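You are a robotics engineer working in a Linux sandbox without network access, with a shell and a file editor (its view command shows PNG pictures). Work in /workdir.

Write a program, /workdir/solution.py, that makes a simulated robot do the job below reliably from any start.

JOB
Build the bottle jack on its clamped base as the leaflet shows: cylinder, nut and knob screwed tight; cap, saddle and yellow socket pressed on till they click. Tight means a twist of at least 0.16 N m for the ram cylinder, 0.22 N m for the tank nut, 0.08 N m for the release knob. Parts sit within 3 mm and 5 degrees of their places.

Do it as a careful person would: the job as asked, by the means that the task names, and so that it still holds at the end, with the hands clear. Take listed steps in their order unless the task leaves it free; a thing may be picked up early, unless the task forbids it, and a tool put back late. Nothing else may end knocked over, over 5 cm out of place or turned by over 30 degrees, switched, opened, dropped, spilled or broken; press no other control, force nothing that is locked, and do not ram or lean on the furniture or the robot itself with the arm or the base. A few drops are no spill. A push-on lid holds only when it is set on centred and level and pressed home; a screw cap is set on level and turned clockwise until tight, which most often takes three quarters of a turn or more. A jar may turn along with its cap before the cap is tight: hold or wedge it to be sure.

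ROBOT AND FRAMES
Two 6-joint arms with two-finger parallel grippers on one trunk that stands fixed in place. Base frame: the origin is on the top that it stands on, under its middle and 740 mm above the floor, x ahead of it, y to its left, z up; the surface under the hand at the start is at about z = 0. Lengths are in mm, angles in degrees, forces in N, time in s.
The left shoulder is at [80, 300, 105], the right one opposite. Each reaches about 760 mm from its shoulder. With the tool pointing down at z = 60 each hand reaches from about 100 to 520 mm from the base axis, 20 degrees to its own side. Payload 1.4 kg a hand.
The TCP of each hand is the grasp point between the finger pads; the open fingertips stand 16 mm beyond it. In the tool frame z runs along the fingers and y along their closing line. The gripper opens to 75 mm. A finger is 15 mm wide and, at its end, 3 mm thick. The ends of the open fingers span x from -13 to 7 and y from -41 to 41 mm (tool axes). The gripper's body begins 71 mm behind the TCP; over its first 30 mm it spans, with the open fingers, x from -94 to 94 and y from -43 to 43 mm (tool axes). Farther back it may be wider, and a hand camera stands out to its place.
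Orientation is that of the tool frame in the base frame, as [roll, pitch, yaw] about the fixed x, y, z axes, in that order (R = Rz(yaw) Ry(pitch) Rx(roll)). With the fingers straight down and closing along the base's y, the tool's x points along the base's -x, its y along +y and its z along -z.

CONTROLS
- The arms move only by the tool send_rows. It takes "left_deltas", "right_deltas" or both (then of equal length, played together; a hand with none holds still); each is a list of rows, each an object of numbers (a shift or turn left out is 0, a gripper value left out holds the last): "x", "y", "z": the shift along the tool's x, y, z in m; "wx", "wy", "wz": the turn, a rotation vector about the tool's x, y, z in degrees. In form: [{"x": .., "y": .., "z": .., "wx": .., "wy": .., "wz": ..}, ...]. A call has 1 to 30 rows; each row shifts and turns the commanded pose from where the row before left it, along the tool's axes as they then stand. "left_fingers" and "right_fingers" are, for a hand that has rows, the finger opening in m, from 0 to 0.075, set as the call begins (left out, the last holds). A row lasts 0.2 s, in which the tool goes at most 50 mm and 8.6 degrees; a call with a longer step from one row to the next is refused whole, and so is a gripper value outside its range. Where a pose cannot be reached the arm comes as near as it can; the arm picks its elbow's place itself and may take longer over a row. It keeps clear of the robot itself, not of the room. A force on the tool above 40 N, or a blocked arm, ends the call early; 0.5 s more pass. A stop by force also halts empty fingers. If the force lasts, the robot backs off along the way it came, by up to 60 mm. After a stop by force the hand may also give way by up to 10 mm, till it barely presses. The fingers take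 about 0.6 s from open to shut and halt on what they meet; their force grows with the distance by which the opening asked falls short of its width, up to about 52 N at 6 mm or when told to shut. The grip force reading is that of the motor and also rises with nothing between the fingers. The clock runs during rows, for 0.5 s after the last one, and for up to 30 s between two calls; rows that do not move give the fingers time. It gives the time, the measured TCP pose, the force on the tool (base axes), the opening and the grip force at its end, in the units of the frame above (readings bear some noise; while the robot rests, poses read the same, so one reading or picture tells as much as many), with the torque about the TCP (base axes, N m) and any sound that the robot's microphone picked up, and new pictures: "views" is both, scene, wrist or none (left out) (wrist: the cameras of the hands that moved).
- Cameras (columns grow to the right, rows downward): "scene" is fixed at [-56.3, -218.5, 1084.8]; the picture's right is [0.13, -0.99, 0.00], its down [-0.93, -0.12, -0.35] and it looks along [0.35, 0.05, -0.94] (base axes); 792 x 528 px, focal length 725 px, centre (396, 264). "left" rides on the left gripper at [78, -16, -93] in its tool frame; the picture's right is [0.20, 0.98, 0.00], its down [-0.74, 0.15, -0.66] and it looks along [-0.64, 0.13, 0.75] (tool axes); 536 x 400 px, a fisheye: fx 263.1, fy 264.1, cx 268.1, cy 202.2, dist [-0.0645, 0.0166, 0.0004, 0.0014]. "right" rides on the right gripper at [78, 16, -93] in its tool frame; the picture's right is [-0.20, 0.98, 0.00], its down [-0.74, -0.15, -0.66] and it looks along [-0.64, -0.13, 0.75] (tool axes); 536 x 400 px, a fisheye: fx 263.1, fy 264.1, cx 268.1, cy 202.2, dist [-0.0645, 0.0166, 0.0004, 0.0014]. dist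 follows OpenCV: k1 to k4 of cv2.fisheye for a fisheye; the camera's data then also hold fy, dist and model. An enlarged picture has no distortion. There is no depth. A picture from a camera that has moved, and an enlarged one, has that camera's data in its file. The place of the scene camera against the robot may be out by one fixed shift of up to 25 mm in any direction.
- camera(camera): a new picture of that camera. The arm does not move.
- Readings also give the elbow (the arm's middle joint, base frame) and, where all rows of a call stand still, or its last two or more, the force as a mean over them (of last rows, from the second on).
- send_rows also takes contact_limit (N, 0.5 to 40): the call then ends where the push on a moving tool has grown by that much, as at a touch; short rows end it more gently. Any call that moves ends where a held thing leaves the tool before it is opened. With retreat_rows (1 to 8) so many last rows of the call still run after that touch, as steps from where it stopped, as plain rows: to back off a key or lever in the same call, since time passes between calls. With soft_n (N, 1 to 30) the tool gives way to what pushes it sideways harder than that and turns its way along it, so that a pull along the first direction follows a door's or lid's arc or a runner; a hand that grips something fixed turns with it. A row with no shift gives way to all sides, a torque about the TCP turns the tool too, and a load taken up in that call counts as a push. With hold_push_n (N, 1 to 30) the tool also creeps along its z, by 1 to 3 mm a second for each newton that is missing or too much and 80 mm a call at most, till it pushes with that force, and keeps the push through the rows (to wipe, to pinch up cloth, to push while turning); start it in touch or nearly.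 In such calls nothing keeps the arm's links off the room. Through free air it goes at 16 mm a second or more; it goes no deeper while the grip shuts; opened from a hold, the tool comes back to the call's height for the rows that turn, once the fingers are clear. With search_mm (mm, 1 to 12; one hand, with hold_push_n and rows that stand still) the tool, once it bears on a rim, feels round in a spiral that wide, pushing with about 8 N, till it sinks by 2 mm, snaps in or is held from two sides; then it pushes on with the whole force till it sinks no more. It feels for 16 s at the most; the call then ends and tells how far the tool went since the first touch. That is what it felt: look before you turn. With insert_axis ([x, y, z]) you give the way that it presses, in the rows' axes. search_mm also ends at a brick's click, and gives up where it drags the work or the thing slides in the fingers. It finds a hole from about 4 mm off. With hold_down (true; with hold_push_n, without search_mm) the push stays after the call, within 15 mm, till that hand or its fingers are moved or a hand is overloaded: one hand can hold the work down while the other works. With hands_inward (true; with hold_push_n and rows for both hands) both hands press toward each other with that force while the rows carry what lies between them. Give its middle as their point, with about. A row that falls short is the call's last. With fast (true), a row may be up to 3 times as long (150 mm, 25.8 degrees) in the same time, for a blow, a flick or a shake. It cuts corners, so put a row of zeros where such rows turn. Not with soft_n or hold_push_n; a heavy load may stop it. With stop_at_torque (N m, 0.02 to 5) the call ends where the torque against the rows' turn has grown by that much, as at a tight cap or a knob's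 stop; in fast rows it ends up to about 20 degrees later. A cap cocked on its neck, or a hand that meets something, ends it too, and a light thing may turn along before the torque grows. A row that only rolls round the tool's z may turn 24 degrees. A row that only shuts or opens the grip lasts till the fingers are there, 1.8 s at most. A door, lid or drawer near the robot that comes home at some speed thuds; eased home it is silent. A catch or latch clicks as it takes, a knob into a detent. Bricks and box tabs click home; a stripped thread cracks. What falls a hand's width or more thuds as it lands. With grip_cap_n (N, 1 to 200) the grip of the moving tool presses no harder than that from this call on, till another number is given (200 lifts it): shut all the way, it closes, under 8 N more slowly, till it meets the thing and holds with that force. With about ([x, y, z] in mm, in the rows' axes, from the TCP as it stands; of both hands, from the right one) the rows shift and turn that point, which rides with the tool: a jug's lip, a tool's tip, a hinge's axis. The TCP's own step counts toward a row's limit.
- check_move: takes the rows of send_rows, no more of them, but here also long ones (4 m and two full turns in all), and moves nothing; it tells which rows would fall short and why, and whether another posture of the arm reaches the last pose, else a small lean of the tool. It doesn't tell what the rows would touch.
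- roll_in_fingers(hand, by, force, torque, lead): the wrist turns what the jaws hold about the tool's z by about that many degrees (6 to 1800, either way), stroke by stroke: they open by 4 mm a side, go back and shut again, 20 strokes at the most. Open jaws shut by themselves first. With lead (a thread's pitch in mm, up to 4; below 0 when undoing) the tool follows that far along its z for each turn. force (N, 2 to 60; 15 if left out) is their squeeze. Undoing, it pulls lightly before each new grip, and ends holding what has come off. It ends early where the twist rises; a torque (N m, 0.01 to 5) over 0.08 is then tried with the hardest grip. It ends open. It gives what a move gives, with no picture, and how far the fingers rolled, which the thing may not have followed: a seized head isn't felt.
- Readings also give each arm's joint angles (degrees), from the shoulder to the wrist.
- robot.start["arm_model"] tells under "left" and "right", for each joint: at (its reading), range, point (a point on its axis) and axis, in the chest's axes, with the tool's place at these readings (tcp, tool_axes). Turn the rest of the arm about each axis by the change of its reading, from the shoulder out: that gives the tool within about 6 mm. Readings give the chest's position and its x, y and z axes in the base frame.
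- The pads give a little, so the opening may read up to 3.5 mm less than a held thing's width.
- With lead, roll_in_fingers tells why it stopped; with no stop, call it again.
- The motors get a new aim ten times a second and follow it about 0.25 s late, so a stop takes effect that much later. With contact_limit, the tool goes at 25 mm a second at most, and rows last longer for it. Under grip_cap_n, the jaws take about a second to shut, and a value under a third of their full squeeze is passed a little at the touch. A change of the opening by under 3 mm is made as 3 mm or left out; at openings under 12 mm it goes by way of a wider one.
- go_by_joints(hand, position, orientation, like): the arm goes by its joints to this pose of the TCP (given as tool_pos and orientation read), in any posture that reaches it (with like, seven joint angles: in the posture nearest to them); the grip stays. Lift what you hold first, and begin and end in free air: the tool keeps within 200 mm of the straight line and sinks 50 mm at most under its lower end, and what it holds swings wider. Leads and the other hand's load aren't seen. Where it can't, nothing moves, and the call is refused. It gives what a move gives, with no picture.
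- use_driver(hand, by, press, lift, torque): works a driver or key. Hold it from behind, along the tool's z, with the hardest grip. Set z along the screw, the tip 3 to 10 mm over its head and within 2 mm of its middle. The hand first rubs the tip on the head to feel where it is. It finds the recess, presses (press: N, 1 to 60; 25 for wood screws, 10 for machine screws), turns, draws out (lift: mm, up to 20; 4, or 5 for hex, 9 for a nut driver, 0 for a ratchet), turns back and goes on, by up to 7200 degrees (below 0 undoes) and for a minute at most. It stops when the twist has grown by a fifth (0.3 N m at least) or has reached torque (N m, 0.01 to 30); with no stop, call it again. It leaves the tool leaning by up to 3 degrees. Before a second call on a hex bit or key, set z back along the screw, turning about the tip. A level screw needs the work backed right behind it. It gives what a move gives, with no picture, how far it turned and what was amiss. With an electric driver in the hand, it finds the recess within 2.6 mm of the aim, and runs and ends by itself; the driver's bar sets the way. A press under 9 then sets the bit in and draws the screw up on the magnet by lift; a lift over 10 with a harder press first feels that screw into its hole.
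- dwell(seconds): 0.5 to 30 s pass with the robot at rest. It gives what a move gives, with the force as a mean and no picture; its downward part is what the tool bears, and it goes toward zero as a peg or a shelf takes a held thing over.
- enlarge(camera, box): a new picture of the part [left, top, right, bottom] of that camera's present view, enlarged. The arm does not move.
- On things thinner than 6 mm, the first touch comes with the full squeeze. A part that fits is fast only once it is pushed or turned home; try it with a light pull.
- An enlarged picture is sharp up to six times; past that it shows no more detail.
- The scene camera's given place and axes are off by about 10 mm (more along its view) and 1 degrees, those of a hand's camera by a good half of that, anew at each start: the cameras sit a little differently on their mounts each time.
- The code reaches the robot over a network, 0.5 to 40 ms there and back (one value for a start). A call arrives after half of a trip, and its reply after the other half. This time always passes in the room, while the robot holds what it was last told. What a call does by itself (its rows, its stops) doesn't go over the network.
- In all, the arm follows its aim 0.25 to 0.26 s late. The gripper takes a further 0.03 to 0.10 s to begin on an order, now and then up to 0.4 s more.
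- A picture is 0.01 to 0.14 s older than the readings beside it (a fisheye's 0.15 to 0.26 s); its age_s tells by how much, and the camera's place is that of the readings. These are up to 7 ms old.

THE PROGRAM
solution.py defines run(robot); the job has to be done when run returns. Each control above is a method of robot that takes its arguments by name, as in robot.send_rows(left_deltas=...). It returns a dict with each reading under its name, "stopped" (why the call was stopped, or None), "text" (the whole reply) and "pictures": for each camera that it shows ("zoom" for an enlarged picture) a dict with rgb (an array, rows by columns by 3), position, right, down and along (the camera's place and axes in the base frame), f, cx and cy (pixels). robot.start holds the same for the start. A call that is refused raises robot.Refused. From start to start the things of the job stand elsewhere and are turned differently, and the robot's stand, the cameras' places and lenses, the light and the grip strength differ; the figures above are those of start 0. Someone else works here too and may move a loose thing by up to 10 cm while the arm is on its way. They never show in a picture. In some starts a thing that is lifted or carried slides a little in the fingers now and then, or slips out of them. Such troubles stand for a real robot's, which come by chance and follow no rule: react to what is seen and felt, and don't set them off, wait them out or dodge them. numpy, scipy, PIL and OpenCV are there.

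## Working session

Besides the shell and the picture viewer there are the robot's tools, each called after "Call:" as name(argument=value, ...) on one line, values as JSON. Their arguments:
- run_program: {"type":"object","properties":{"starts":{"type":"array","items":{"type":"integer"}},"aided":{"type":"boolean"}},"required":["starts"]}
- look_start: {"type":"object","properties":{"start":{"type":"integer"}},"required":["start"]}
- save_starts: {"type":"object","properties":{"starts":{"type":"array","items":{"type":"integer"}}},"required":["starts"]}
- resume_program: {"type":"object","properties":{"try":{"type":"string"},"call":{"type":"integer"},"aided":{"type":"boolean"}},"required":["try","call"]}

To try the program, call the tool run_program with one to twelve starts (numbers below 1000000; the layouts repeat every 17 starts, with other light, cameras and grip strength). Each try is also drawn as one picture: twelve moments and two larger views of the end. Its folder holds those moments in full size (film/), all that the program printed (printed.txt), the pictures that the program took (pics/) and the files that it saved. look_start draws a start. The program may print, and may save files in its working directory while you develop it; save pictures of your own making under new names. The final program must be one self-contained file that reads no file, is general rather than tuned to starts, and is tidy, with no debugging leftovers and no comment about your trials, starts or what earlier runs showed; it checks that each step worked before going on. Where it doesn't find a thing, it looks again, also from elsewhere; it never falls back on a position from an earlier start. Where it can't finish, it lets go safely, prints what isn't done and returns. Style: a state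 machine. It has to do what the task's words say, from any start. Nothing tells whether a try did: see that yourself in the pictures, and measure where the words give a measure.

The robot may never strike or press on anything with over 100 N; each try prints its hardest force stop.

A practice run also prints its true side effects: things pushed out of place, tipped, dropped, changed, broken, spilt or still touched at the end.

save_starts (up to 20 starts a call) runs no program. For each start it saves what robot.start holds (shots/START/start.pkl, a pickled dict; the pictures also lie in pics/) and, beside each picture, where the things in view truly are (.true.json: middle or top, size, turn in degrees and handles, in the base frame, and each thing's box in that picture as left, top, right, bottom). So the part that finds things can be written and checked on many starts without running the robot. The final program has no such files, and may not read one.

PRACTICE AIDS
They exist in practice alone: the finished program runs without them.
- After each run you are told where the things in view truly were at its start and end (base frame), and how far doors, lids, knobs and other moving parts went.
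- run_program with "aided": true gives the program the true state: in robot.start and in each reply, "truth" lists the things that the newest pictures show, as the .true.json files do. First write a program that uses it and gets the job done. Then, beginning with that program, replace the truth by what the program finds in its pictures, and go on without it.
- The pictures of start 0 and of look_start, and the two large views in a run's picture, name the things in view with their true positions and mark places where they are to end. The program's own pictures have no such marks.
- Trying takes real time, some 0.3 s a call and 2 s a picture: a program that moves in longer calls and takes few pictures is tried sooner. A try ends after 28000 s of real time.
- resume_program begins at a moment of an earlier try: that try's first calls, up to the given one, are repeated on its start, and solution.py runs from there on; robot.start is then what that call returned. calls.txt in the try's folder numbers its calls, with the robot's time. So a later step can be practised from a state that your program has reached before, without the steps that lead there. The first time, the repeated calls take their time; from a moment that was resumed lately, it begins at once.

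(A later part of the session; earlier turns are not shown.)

Call:
run_program(starts=[215,216,217,218,219,220,221,222,223,224,225,226])

```text
start 215: the program ran to its end; ended at 1673 s after 1049 calls; force stops 0; side effects: none; picture: runs/041_start215/film.png
truly, at the start (base frame, mm): tank seal middle [305.0, -400.0, 14.0], turned -97.0 degrees; jack ram middle [397.0, 150.0, 77.0], turned -96.0 degrees; oil tank middle [164.0, 151.0, 50.0], turned -14.0 degrees; pump plunger middle [339.0, 156.0, 36.0], turned -96.0 degrees; overload valve cap middle [272.0, -52.0, 8.0], turned 97.0 degrees; release knob middle [338.0, -286.0, 17.0], turned 34.0 degrees; ram cylinder middle [210.0, -63.0, 56.0], turned -19.0 degrees; tank nut middle [212.0, 64.0, 12.0], turned -157.0 degrees; jack saddle middle [331.0, -218.0, 8.0], turned 114.0 degrees; handle socket middle [485.0, 13.0, 16.0], turned -52.0 degrees; valve stand middle [430.0, -250.0, 11.0], turned -90.0 degrees; tube rack middle [404.0, 149.0, 13.0], turned -96.0 degrees; seal rest middle [305.0, -400.0, 6.0], turned -97.0 degrees; leaflet middle [608.0, -281.0, 133.0], turned -97.0 degrees
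truly, at the end (base frame, mm): tank seal middle [374.0, -14.0, 20.0], turned 90.0 degrees; jack ram middle [374.0, -14.0, 89.0], turned -118.0 degrees; oil tank middle [374.0, -13.0, 72.0], turned -44.0 degrees; pump plunger middle [372.0, -106.0, 54.0], turned -120.0 degrees; overload valve cap middle [408.0, -64.0, 32.0], turned 158.0 degrees; release knob middle [334.0, -64.0, 39.0], turned 80.0 degrees; tank nut middle [374.0, -14.0, 133.0], turned -155.0 degrees; jack saddle middle [374.0, -14.0, 160.0], turned 145.0 degrees; handle socket middle [380.0, -106.0, 90.0], turned -90.0 degrees; seal rest middle [305.0, -400.0, 6.0], turned -97.0 degrees
The jack is built.

start 216: the program ran to its end; ended at 1493 s after 945 calls; force stops 0; side effects: none; picture: runs/041_start216/film.png
truly, at the start (base frame, mm): tank seal middle [277.0, -324.0, 14.0], turned -86.0 degrees; jack ram middle [282.0, 139.0, 77.0], turned -73.0 degrees; oil tank middle [184.0, -58.0, 50.0], turned -169.0 degrees; overload valve cap middle [440.0, -374.0, 8.0], turned 158.0 degrees; release knob middle [406.0, -420.0, 17.0], turned -67.0 degrees; ram cylinder middle [403.0, 20.0, 56.0], turned -36.0 degrees; tank nut middle [509.0, 217.0, 12.0], turned 94.0 degrees; jack saddle middle [247.0, -237.0, 8.0], turned -118.0 degrees; handle socket middle [477.0, -69.0, 16.0], turned -112.0 degrees; valve stand middle [380.0, -300.0, 11.0], turned -90.0 degrees; seal rest middle [277.0, -324.0, 6.0], turned -86.0 degrees; tube rack middle [288.0, 142.0, 13.0], turned -73.0 degrees; leaflet middle [593.0, -401.0, 133.0], turned -86.0 degrees
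truly, at the end (base frame, mm): tank seal middle [324.0, -64.0, 20.0], turned -15.0 degrees; jack ram middle [324.0, -64.0, 89.0], turned -90.0 degrees; oil tank middle [325.0, -64.0, 72.0], turned -154.0 degrees; pump plunger middle [322.0, -156.0, 54.0], turned -120.0 degrees; overload valve cap middle [358.0, -114.0, 32.0], turned -96.0 degrees; release knob middle [284.0, -114.0, 39.0], turned -6.0 degrees; ram cylinder middle [324.0, -64.0, 74.0], turned -5.0 degrees; tank nut middle [324.0, -64.0, 133.0], turned 71.0 degrees; jack saddle middle [324.0, -64.0, 160.0], turned -132.0 degrees; handle socket middle [329.0, -156.0, 90.0], turned -90.0 degrees; seal rest middle [277.0, -324.0, 6.0], turned -86.0 degrees; valve stand middle [380.0, -300.0, 11.0], turned -90.0 degrees
take: the nut is not where it was
The jack is built.

start 217: the program ran to its end; ended at 1489 s after 941 calls; force stops 0; side effects: none; picture: runs/041_start217/film.png
truly, at the start (base frame, mm): tank seal middle [227.0, -352.0, 14.0], turned -60.0 degrees; jack ram middle [304.0, 145.0, 77.0], turned -85.0 degrees; oil tank middle [91.0, 55.0, 50.0], turned 160.0 degrees; pump plunger middle [246.0, 140.0, 36.0], turned -85.0 degrees; overload valve cap middle [213.0, 1.0, 8.0], turned 83.0 degrees; release knob middle [234.0, -215.0, 17.0], turned 53.0 degrees; ram cylinder middle [294.0, 333.0, 56.0], turned 96.0 degrees; tank nut middle [565.0, 202.0, 12.0], turned -168.0 degrees; jack saddle middle [428.0, 16.0, 8.0], turned 66.0 degrees; handle socket middle [248.0, -470.0, 16.0], turned 71.0 degrees; valve stand middle [380.0, -250.0, 11.0], turned -90.0 degrees; leaflet middle [592.0, -312.0, 133.0], turned -94.0 degrees; tube rack middle [311.0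, 146.0, 13.0], turned -85.0 degrees; seal rest middle [227.0, -352.0, 6.0], turned -60.0 degrees
truly, at the end (base frame, mm): tank seal middle [323.0, -14.0, 20.0], turned 29.0 degrees; jack ram middle [324.0, -14.0, 89.0], turned -105.0 degrees; oil tank middle [324.0, -15.0, 72.0], turned -169.0 degrees; pump plunger middle [323.0, -106.0, 54.0], turned -120.0 degrees; overload valve cap middle [358.0, -64.0, 32.0], turned 70.0 degrees; release knob middle [284.0, -64.0, 39.0], turned 55.0 degrees; ram cylinder middle [324.0, -14.0, 74.0], turned 67.0 degrees; tank nut middle [324.0, -14.0, 133.0], turned 176.0 degrees; jack saddle middle [324.0, -14.0, 160.0], turned 53.0 degrees; handle socket middle [330.0, -106.0, 90.0], turned -90.0 degrees; seal rest middle [227.0, -352.0, 6.0], turned -60.0 degrees
The jack is built.

start 218: the program ran to its end; ended at 1591 s after 965 calls; force stops 0; side effects: none; picture: runs/041_start218/film.png
truly, at the start (base frame, mm): tank seal middle [325.0, -295.0, 14.0], turned -103.0 degrees; jack ram middle [350.0, 281.0, 77.0], turned -111.0 degrees; oil tank middle [378.0, 454.0, 50.0], turned -98.0 degrees; pump plunger middle [296.0, 302.0, 36.0], turned -111.0 degrees; release knob middle [228.0, -187.0, 17.0], turned 80.0 degrees; ram cylinder middle [430.0, 51.0, 56.0], turned 111.0 degrees; tank nut middle [194.0, 117.0, 12.0], turned 155.0 degrees; jack saddle middle [401.0, -239.0, 8.0], turned 0.0 degrees; handle socket middle [433.0, -39.0, 16.0], turned 176.0 degrees; tube rack middle [357.0, 278.0, 13.0], turned -111.0 degrees; seal rest middle [325.0, -295.0, 6.0], turned -103.0 degrees; valve stand middle [380.0, -150.0, 11.0], turned -90.0 degrees; leaflet middle [614.0,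 -211.0, 133.0], turned -89.0 degrees
truly, at the end (base frame, mm): tank seal middle [324.0, 86.0, 20.0], turned -16.0 degrees; jack ram middle [324.0, 86.0, 89.0], turned -151.0 degrees; oil tank middle [325.0, 86.0, 72.0], turned -161.0 degrees; pump plunger middle [322.0, -6.0, 54.0], turned -150.0 degrees; overload valve cap middle [358.0, 36.0, 32.0], turned 166.0 degrees; release knob middle [284.0, 36.0, 39.0], turned 62.0 degrees; ram cylinder middle [324.0, 86.0, 74.0], turned 124.0 degrees; tank nut middle [324.0, 86.0, 133.0], turned 160.0 degrees; jack saddle middle [324.0, 86.0, 160.0], turned 44.0 degrees; handle socket middle [329.0, -6.0, 90.0], turned -90.0 degrees; seal rest middle [325.0, -295.0, 6.0], turned -103.0 degrees; tube rack middle [356.0, 278.0, 13.0], turned -111.0 degrees
The jack is built.

start 219: the program ran to its end; ended at 1518 s after 956 calls; force stops 0; side effects: none; picture: runs/041_start219/film.png
truly, at the start (base frame, mm): tank seal middle [330.0, -296.0, 14.0], turned -102.0 degrees; jack ram middle [425.0, 219.0, 77.0], turned -76.0 degrees; oil tank middle [413.0, 422.0, 50.0], turned -31.0 degrees; pump plunger middle [368.0, 205.0, 36.0], turned -76.0 degrees; overload valve cap middle [361.0, -106.0, 8.0], turned -43.0 degrees; release knob middle [450.0, -106.0, 17.0], turned 6.0 degrees; ram cylinder middle [482.0, -50.0, 56.0], turned -94.0 degrees; tank nut middle [158.0, 332.0, 12.0], turned 29.0 degrees; jack saddle middle [170.0, -154.0, 8.0], turned -97.0 degrees; handle socket middle [245.0, 91.0, 16.0], turned 172.0 degrees; tube rack middle [432.0, 220.0, 13.0], turned -76.0 degrees; seal rest middle [330.0, -296.0, 6.0], turned -102.0 degrees; valve stand middle [430.0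, -200.0, 11.0], turned -90.0 degrees; leaflet middle [616.0, -364.0, 133.0], turned -89.0 degrees
truly, at the end (base frame, mm): tank seal middle [374.0, 35.0, 20.0], turned -179.0 degrees; jack ram middle [374.0, 36.0, 89.0], turned -107.0 degrees; oil tank middle [375.0, 36.0, 72.0], turned -91.0 degrees; pump plunger middle [372.0, -56.0, 54.0], turned -105.0 degrees; overload valve cap middle [408.0, -14.0, 32.0], turned 77.0 degrees; release knob middle [334.0, -14.0, 39.0], turned 141.0 degrees; ram cylinder middle [374.0, 36.0, 74.0], turned -34.0 degrees; tank nut middle [374.0, 36.0, 133.0], turned -110.0 degrees; jack saddle middle [374.0, 36.0, 160.0], turned -66.0 degrees; handle socket middle [379.0, -56.0, 90.0], turned -90.0 degrees; seal rest middle [330.0, -296.0, 6.0], turned -102.0 degrees
The jack is built.

start 220: the program ran to its end; ended at 1453 s after 910 calls; force stops 0; side effects: none; picture: runs/041_start220/film.png
truly, at the start (base frame, mm): tank seal middle [336.0, -587.0, 14.0], turned -104.0 degrees; jack ram middle [464.0, -117.0, 77.0], turned -68.0 degrees; oil tank middle [132.0, -1.0, 50.0], turned -28.0 degrees; pump plunger middle [411.0, -139.0, 36.0], turned -68.0 degrees; overload valve cap middle [227.0, -358.0, 8.0], turned 155.0 degrees; release knob middle [477.0, -268.0, 17.0], turned -67.0 degrees; ram cylinder middle [174.0, -209.0, 56.0], turned 60.0 degrees; tank nut middle [230.0, -288.0, 12.0], turned 93.0 degrees; jack saddle middle [258.0, -482.0, 8.0], turned -162.0 degrees; handle socket middle [557.0, -295.0, 16.0], turned 52.0 degrees; tube rack middle [471.0, -114.0, 13.0], turned -68.0 degrees; valve stand middle [430.0, -500.0, 11.0], turned -90.0 degrees; seal rest middle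 [336.0, -587.0, 6.0], turned -104.0 degrees; leaflet middle [588.0, -573.0, 133.0], turned -93.0 degrees
truly, at the end (base frame, mm): tank seal middle [374.0, -264.0, 20.0], turned 0.0 degrees; oil tank middle [375.0, -264.0, 72.0], turned -105.0 degrees; pump plunger middle [372.0, -356.0, 54.0], turned -105.0 degrees; overload valve cap middle [408.0, -314.0, 32.0], turned -85.0 degrees; release knob middle [334.0, -314.0, 39.0], turned -54.0 degrees; tank nut middle [374.0, -264.0, 133.0], turned 56.0 degrees; jack saddle middle [374.0, -264.0, 160.0], turned -118.0 degrees; handle socket middle [379.0, -356.0, 90.0], turned -90.0 degrees; seal rest middle [336.0, -586.0, 6.0], turned -104.0 degrees; valve stand middle [430.0, -500.0, 11.0], turned -90.0 degrees
The jack is built.

start 221: the program ran to its end; ended at 1467 s after 904 calls; force stops 0; side effects: none; picture: runs/041_start221/film.png
truly, at the start (base frame, mm): tank seal middle [282.0, -246.0, 14.0], turned -81.0 degrees; jack ram middle [345.0, 170.0, 77.0], turned -59.0 degrees; oil tank middle [410.0, 345.0, 50.0], turned -23.0 degrees; pump plunger middle [295.0, 140.0, 36.0], turned -59.0 degrees; overload valve cap middle [285.0, -39.0, 8.0], turned 4.0 degrees; release knob middle [260.0, -119.0, 17.0], turned 131.0 degrees; ram cylinder middle [442.0, -23.0, 56.0], turned 68.0 degrees; tank nut middle [113.0, 35.0, 12.0], turned -74.0 degrees; jack saddle middle [210.0, -67.0, 8.0], turned 104.0 degrees; handle socket middle [484.0, 89.0, 16.0], turned -169.0 degrees; valve stand middle [430.0, -200.0, 11.0], turned -90.0 degrees; tube rack middle [351.0, 174.0, 13.0], turned -59.0 degrees; seal rest middle [282.0, -246.0, 6.0], turned -81.0 degrees; leaflet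 middle [599.0, -386.0, 133.0], turned -84.0 degrees
truly, at the end (base frame, mm): tank seal middle [374.0, 36.0, 20.0], turned -30.0 degrees; jack ram middle [374.0, 36.0, 89.0], turned -73.0 degrees; oil tank middle [375.0, 36.0, 72.0], turned -67.0 degrees; pump plunger middle [372.0, -56.0, 54.0], turned -90.0 degrees; overload valve cap middle [408.0, -14.0, 32.0], turned 7.0 degrees; ram cylinder middle [374.0, 36.0, 74.0], turned 86.0 degrees; tank nut middle [374.0, 36.0, 133.0], turned 10.0 degrees; handle socket middle [379.0, -55.0, 90.0], turned -90.0 degrees; seal rest middle [282.0, -246.0, 6.0], turned -81.0 degrees; tube rack middle [351.0, 174.0, 13.0], turned -59.0 degrees
The jack is built.

start 222: the program ran to its end; ended at 1803 s after 1091 calls; force stops 0; side effects: none; picture: runs/041_start222/film.png
truly, at the start (base frame, mm): tank seal middle [230.0, 37.0, 14.0], turned -122.0 degrees; jack ram middle [705.0, 211.0, 77.0], turned -139.0 degrees; oil tank middle [490.0, 21.0, 50.0], turned 25.0 degrees; pump plunger middle [667.0, 255.0, 36.0], turned -139.0 degrees; overload valve cap middle [220.0, -17.0, 8.0], turned -124.0 degrees; release knob middle [342.0, 276.0, 17.0], turned -96.0 degrees; ram cylinder middle [477.0, 397.0, 56.0], turned 12.0 degrees; tank nut middle [456.0, 270.0, 12.0], turned -17.0 degrees; jack saddle middle [129.0, 61.0, 8.0], turned -152.0 degrees; handle socket middle [370.0, 372.0, 16.0], turned -13.0 degrees; leaflet middle [457.0, -236.0, 133.0], turned -136.0 degrees; valve stand middle [375.0, -21.0, 11.0], turned -135.0 degrees; seal rest middle [230.0, 37.0, 6.0], turned -122.0 degrees; tube rack middle [709.0, 206.0, 13.0], turned -139.0 degrees
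truly, at the end (base frame, mm): tank seal middle [502.0, 185.0, 20.0], turned 45.0 degrees; jack ram middle [502.0, 185.0, 89.0], turned 165.0 degrees; oil tank middle [503.0, 185.0, 72.0], turned -89.0 degrees; pump plunger middle [436.0, 122.0, 54.0], turned -165.0 degrees; overload valve cap middle [491.0, 126.0, 32.0], turned 74.0 degrees; release knob middle [438.0, 178.0, 39.0], turned -108.0 degrees; ram cylinder middle [502.0, 185.0, 74.0], turned 29.0 degrees; tank nut middle [502.0, 185.0, 133.0], turned -35.0 degrees; jack saddle middle [502.0, 185.0, 160.0], turned -60.0 degrees; handle socket middle [441.0, 117.0, 90.0], turned -135.0 degrees
take: the ram is not where it was
carry: stopped in row 8 (left hand): the held thing left the tool; the commanded pose is now the measured one
The jack is built.

start 223: the program ran to its end; ended at 1412 s after 869 calls; force stops 0; side effects: none; picture: runs/041_start223/film.png
truly, at the start (base frame, mm): tank seal middle [327.0, -514.0, 14.0], turned -126.0 degrees; jack ram middle [404.0, -8.0, 77.0], turned -83.0 degrees; oil tank middle [140.0, -20.0, 50.0], turned -29.0 degrees; pump plunger middle [347.0, -15.0, 36.0], turned -83.0 degrees; overload valve cap middle [273.0, -151.0, 8.0], turned -21.0 degrees; release knob middle [233.0, -250.0, 17.0], turned 106.0 degrees; ram cylinder middle [409.0, 101.0, 56.0], turned 14.0 degrees; tank nut middle [331.0, 147.0, 12.0], turned 109.0 degrees; jack saddle middle [120.0, -479.0, 8.0], turned 13.0 degrees; handle socket middle [304.0, -382.0, 16.0], turned 128.0 degrees; valve stand middle [430.0, -400.0, 11.0], turned -90.0 degrees; leaflet middle [591.0, -453.0, 133.0], turned -93.0 degrees; seal rest middle [327.0, -514.0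, 6.0], turned -126.0 degrees; tube rack middle [411.0, -7.0, 13.0], turned -83.0 degrees
truly, at the end (base frame, mm): jack ram middle [374.0, -164.0, 89.0], turned -90.0 degrees; oil tank middle [375.0, -164.0, 72.0], turned -88.0 degrees; overload valve cap middle [408.0, -214.0, 32.0], turned -4.0 degrees; release knob middle [334.0, -214.0, 39.0], turned 167.0 degrees; ram cylinder middle [374.0, -164.0, 74.0], turned 15.0 degrees; tank nut middle [374.0, -164.0, 133.0], turned 114.0 degrees; jack saddle middle [374.0, -164.0, 160.0], turned 164.0 degrees; handle socket middle [378.0, -256.0, 90.0], turned -90.0 degrees; seal rest middle [326.0, -514.0, 6.0], turned -126.0 degrees; valve stand middle [430.0, -400.0, 11.0], turned -90.0 degrees
The jack is built.

start 224: the program ran to its end; ended at 1587 s after 990 calls; force stops 0; side effects: none; picture: runs/041_start224/film.png
truly, at the start (base frame, mm): tank seal middle [209.0, -428.0, 14.0], turned -124.0 degrees; jack ram middle [387.0, 88.0, 77.0], turned -91.0 degrees; oil tank middle [301.0, 1.0, 50.0], turned 170.0 degrees; pump plunger middle [329.0, 89.0, 36.0], turned -91.0 degrees; overload valve cap middle [257.0, -355.0, 8.0], turned 101.0 degrees; release knob middle [354.0, -286.0, 17.0], turned 87.0 degrees; ram cylinder middle [277.0, -180.0, 56.0], turned -13.0 degrees; tank nut middle [625.0, 129.0, 12.0], turned 20.0 degrees; jack saddle middle [492.0, -68.0, 8.0], turned -70.0 degrees; handle socket middle [220.0, -274.0, 16.0], turned -16.0 degrees; valve stand middle [430.0, -300.0, 11.0], turned -90.0 degrees; tube rack middle [394.0, 87.0, 13.0], turned -91.0 degrees; leaflet middle [614.0, -405.0, 133.0], turned -85.0 degrees; seal rest middle [209.0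, -428.0, 6.0], turned -124.0 degrees
truly, at the end (base frame, mm): tank seal middle [374.0, -65.0, 20.0], turned 30.0 degrees; jack ram middle [374.0, -64.0, 89.0], turned -105.0 degrees; oil tank middle [374.0, -65.0, 72.0], turned 172.0 degrees; pump plunger middle [372.0, -156.0, 54.0], turned -121.0 degrees; overload valve cap middle [408.0, -114.0, 32.0], turned 148.0 degrees; release knob middle [334.0, -114.0, 39.0], turned 133.0 degrees; tank nut middle [374.0, -64.0, 133.0], turned 11.0 degrees; jack saddle middle [374.0, -64.0, 160.0], turned -114.0 degrees; handle socket middle [380.0, -156.0, 90.0], turned -90.0 degrees; seal rest middle [209.0, -428.0, 6.0], turned -124.0 degrees
take: a pose is out of reach
carry: no clear way for the arm
The jack is built.

start 225: the program ran to its end; ended at 1500 s after 950 calls; force stops 0; side effects: none; picture: runs/041_start225/film.png
truly, at the start (base frame, mm): tank seal middle [169.0, -168.0, 14.0], turned -93.0 degrees; jack ram middle [399.0, 313.0, 77.0], turned -91.0 degrees; oil tank middle [161.0, 176.0, 50.0], turned -74.0 degrees; pump plunger middle [341.0, 314.0, 36.0], turned -91.0 degrees; overload valve cap middle [476.0, 182.0, 8.0], turned 10.0 degrees; release knob middle [519.0, -110.0, 17.0], turned 119.0 degrees; ram cylinder middle [169.0, 437.0, 56.0], turned 34.0 degrees; tank nut middle [244.0, 327.0, 12.0], turned 95.0 degrees; jack saddle middle [264.0, -317.0, 8.0], turned 95.0 degrees; handle socket middle [305.0, -93.0, 16.0], turned 53.0 degrees; tube rack middle [406.0, 313.0, 13.0], turned -91.0 degrees; valve stand middle [430.0, -100.0, 11.0], turned -90.0 degrees; leaflet middle [659.0, -187.0, 133.0], turned -88.0 degrees; seal rest middle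 [169.0, -168.0, 6.0], turned -93.0 degrees
truly, at the end (base frame, mm): tank seal middle [374.0, 136.0, 20.0], turned -45.0 degrees; jack ram middle [374.0, 136.0, 89.0], turned -119.0 degrees; oil tank middle [375.0, 136.0, 72.0], turned -122.0 degrees; pump plunger middle [372.0, 44.0, 54.0], turned -135.0 degrees; overload valve cap middle [408.0, 86.0, 32.0], turned 56.0 degrees; release knob middle [334.0, 86.0, 39.0], turned -166.0 degrees; ram cylinder middle [374.0, 136.0, 74.0], turned 34.0 degrees; tank nut middle [374.0, 136.0, 133.0], turned 25.0 degrees; jack saddle middle [374.0, 136.0, 160.0], turned 170.0 degrees; handle socket middle [379.0, 44.0, 90.0], turned -90.0 degrees; tube rack middle [406.0, 313.0, 13.0], turned -91.0 degrees; seal rest middle [169.0, -168.0, 6.0], turned -93.0 degrees
carry: the seal does not go onto its seat
The jack is built.

start 226: the program ran to its end; ended at 1525 s after 941 calls; force stops 0; side effects: none; picture: runs/041_start226/film.png
truly, at the start (base frame, mm): tank seal middle [364.0, -352.0, 14.0], turned -59.0 degrees; jack ram middle [353.0, 250.0, 77.0], turned -119.0 degrees; oil tank middle [297.0, 393.0, 50.0], turned -1.0 degrees; pump plunger middle [303.0, 278.0, 36.0], turned -119.0 degrees; overload valve cap middle [443.0, -42.0, 8.0], turned -165.0 degrees; release knob middle [520.0, -167.0, 17.0], turned -141.0 degrees; ram cylinder middle [332.0, -125.0, 56.0], turned 90.0 degrees; tank nut middle [248.0, 67.0, 12.0], turned 152.0 degrees; jack saddle middle [266.0, -14.0, 8.0], turned 71.0 degrees; handle socket middle [157.0, -188.0, 16.0], turned 109.0 degrees; tube rack middle [359.0, 246.0, 13.0], turned -119.0 degrees; seal rest middle [364.0, -352.0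, 6.0], turned -59.0 degrees; valve stand middle [430.0, -200.0, 11.0], turned -90.0 degrees; leaflet middle [661.0, -202.0, 133.0], turned -92.0 degrees
truly, at the end (base frame, mm): jack ram middle [374.0, 36.0, 89.0], turned -164.0 degrees; oil tank middle [375.0, 36.0, 72.0], turned -61.0 degrees; pump plunger middle [372.0, -56.0, 54.0], turned -165.0 degrees; overload valve cap middle [408.0, -14.0, 32.0], turned 175.0 degrees; tank nut middle [374.0, 36.0, 133.0], turned -172.0 degrees; jack saddle middle [374.0, 36.0, 160.0], turned 86.0 degrees; handle socket middle [379.0, -56.0, 90.0], turned -90.0 degrees; seal rest middle [364.0, -352.0, 6.0], turned -59.0 degrees; tube rack middle [359.0, 246.0, 13.0], turned -119.0 degrees
take: the cap is not where it was
The jack is built.
```

View /workdir/runs/041_start221/film.png

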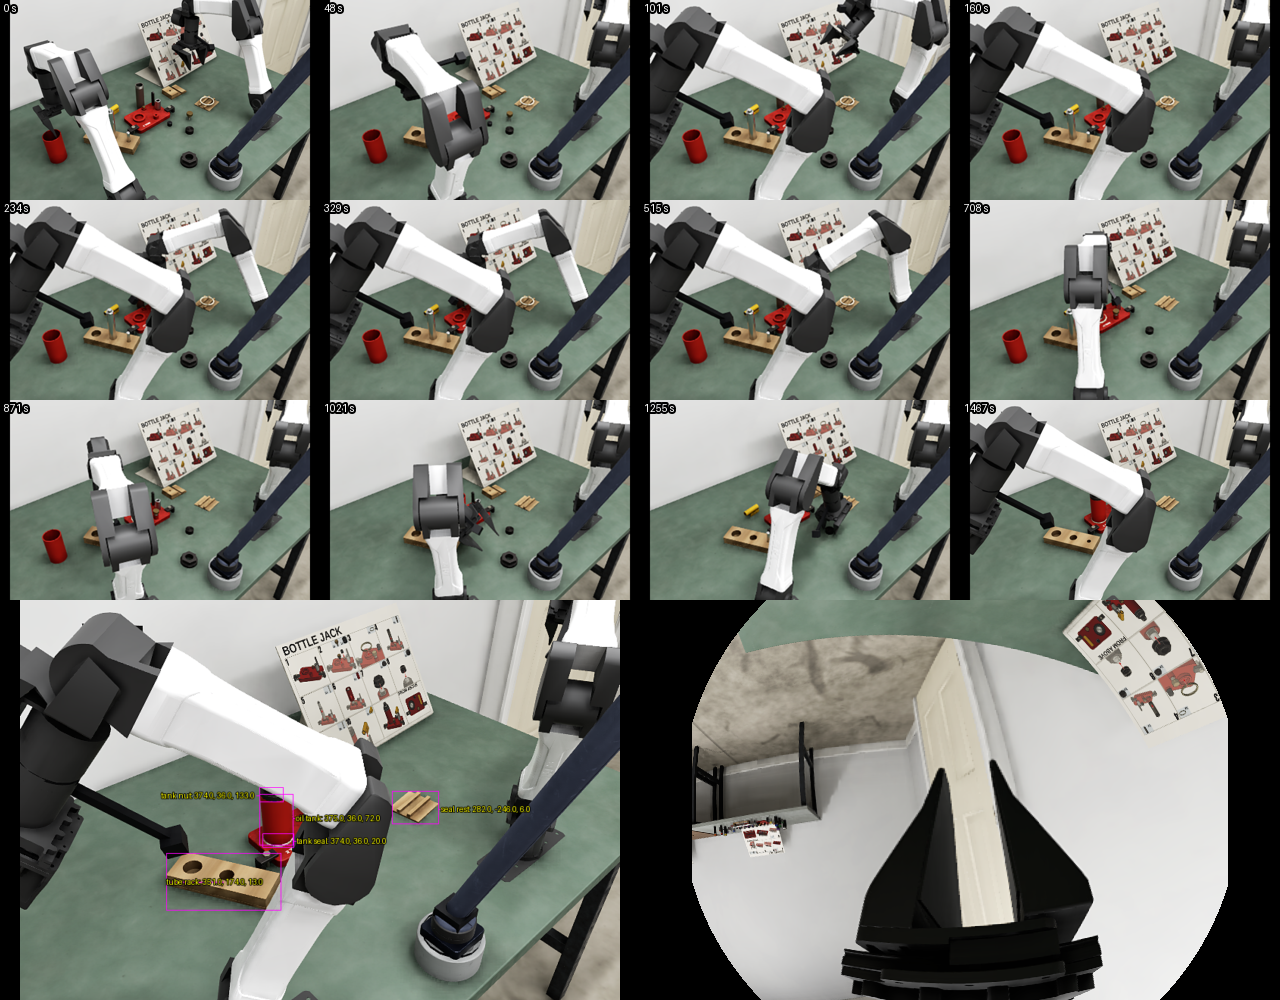

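```bash
cd /workdir; w/sum 041 "SETBACK|BUG|gone" 160
```

```text
== 041_start215 [1049|1689|99] END ['kno
== 041_start216 [945|1532|89] END ['knob
584 SETBACK take the nut is not where it was
== 041_start217 [941|1515|86] END ['knob
== 041_start218 [965|1549|85] END ['knob
== 041_start219 [956|1557|100] END ['kno
== 041_start220 [910|1591|88] END ['knob
== 041_start221 [904|1501|102] END ['kno
== 041_start222 [1091|1810|140] END ['kn
110 gone cap
553 SETBACK take the ram is not where it was
668 SETBACK carry stopped in row 8 (left hand): the held thing left the tool; the commanded pose is now the measured one
== 041_start223 [869|1466|87] END ['knob
== 041_start224 [990|1701|92] END ['knob
612 SETBACK take a pose is out of reach
613 SETBACK carry no clear way for the arm
== 041_start225 [950|1562|91] END ['knob
363 SETBACK carry the seal does not go onto its seat
== 041_start226 [941|1585|95] END ['knob
251 SETBACK take the cap is not where it was
```

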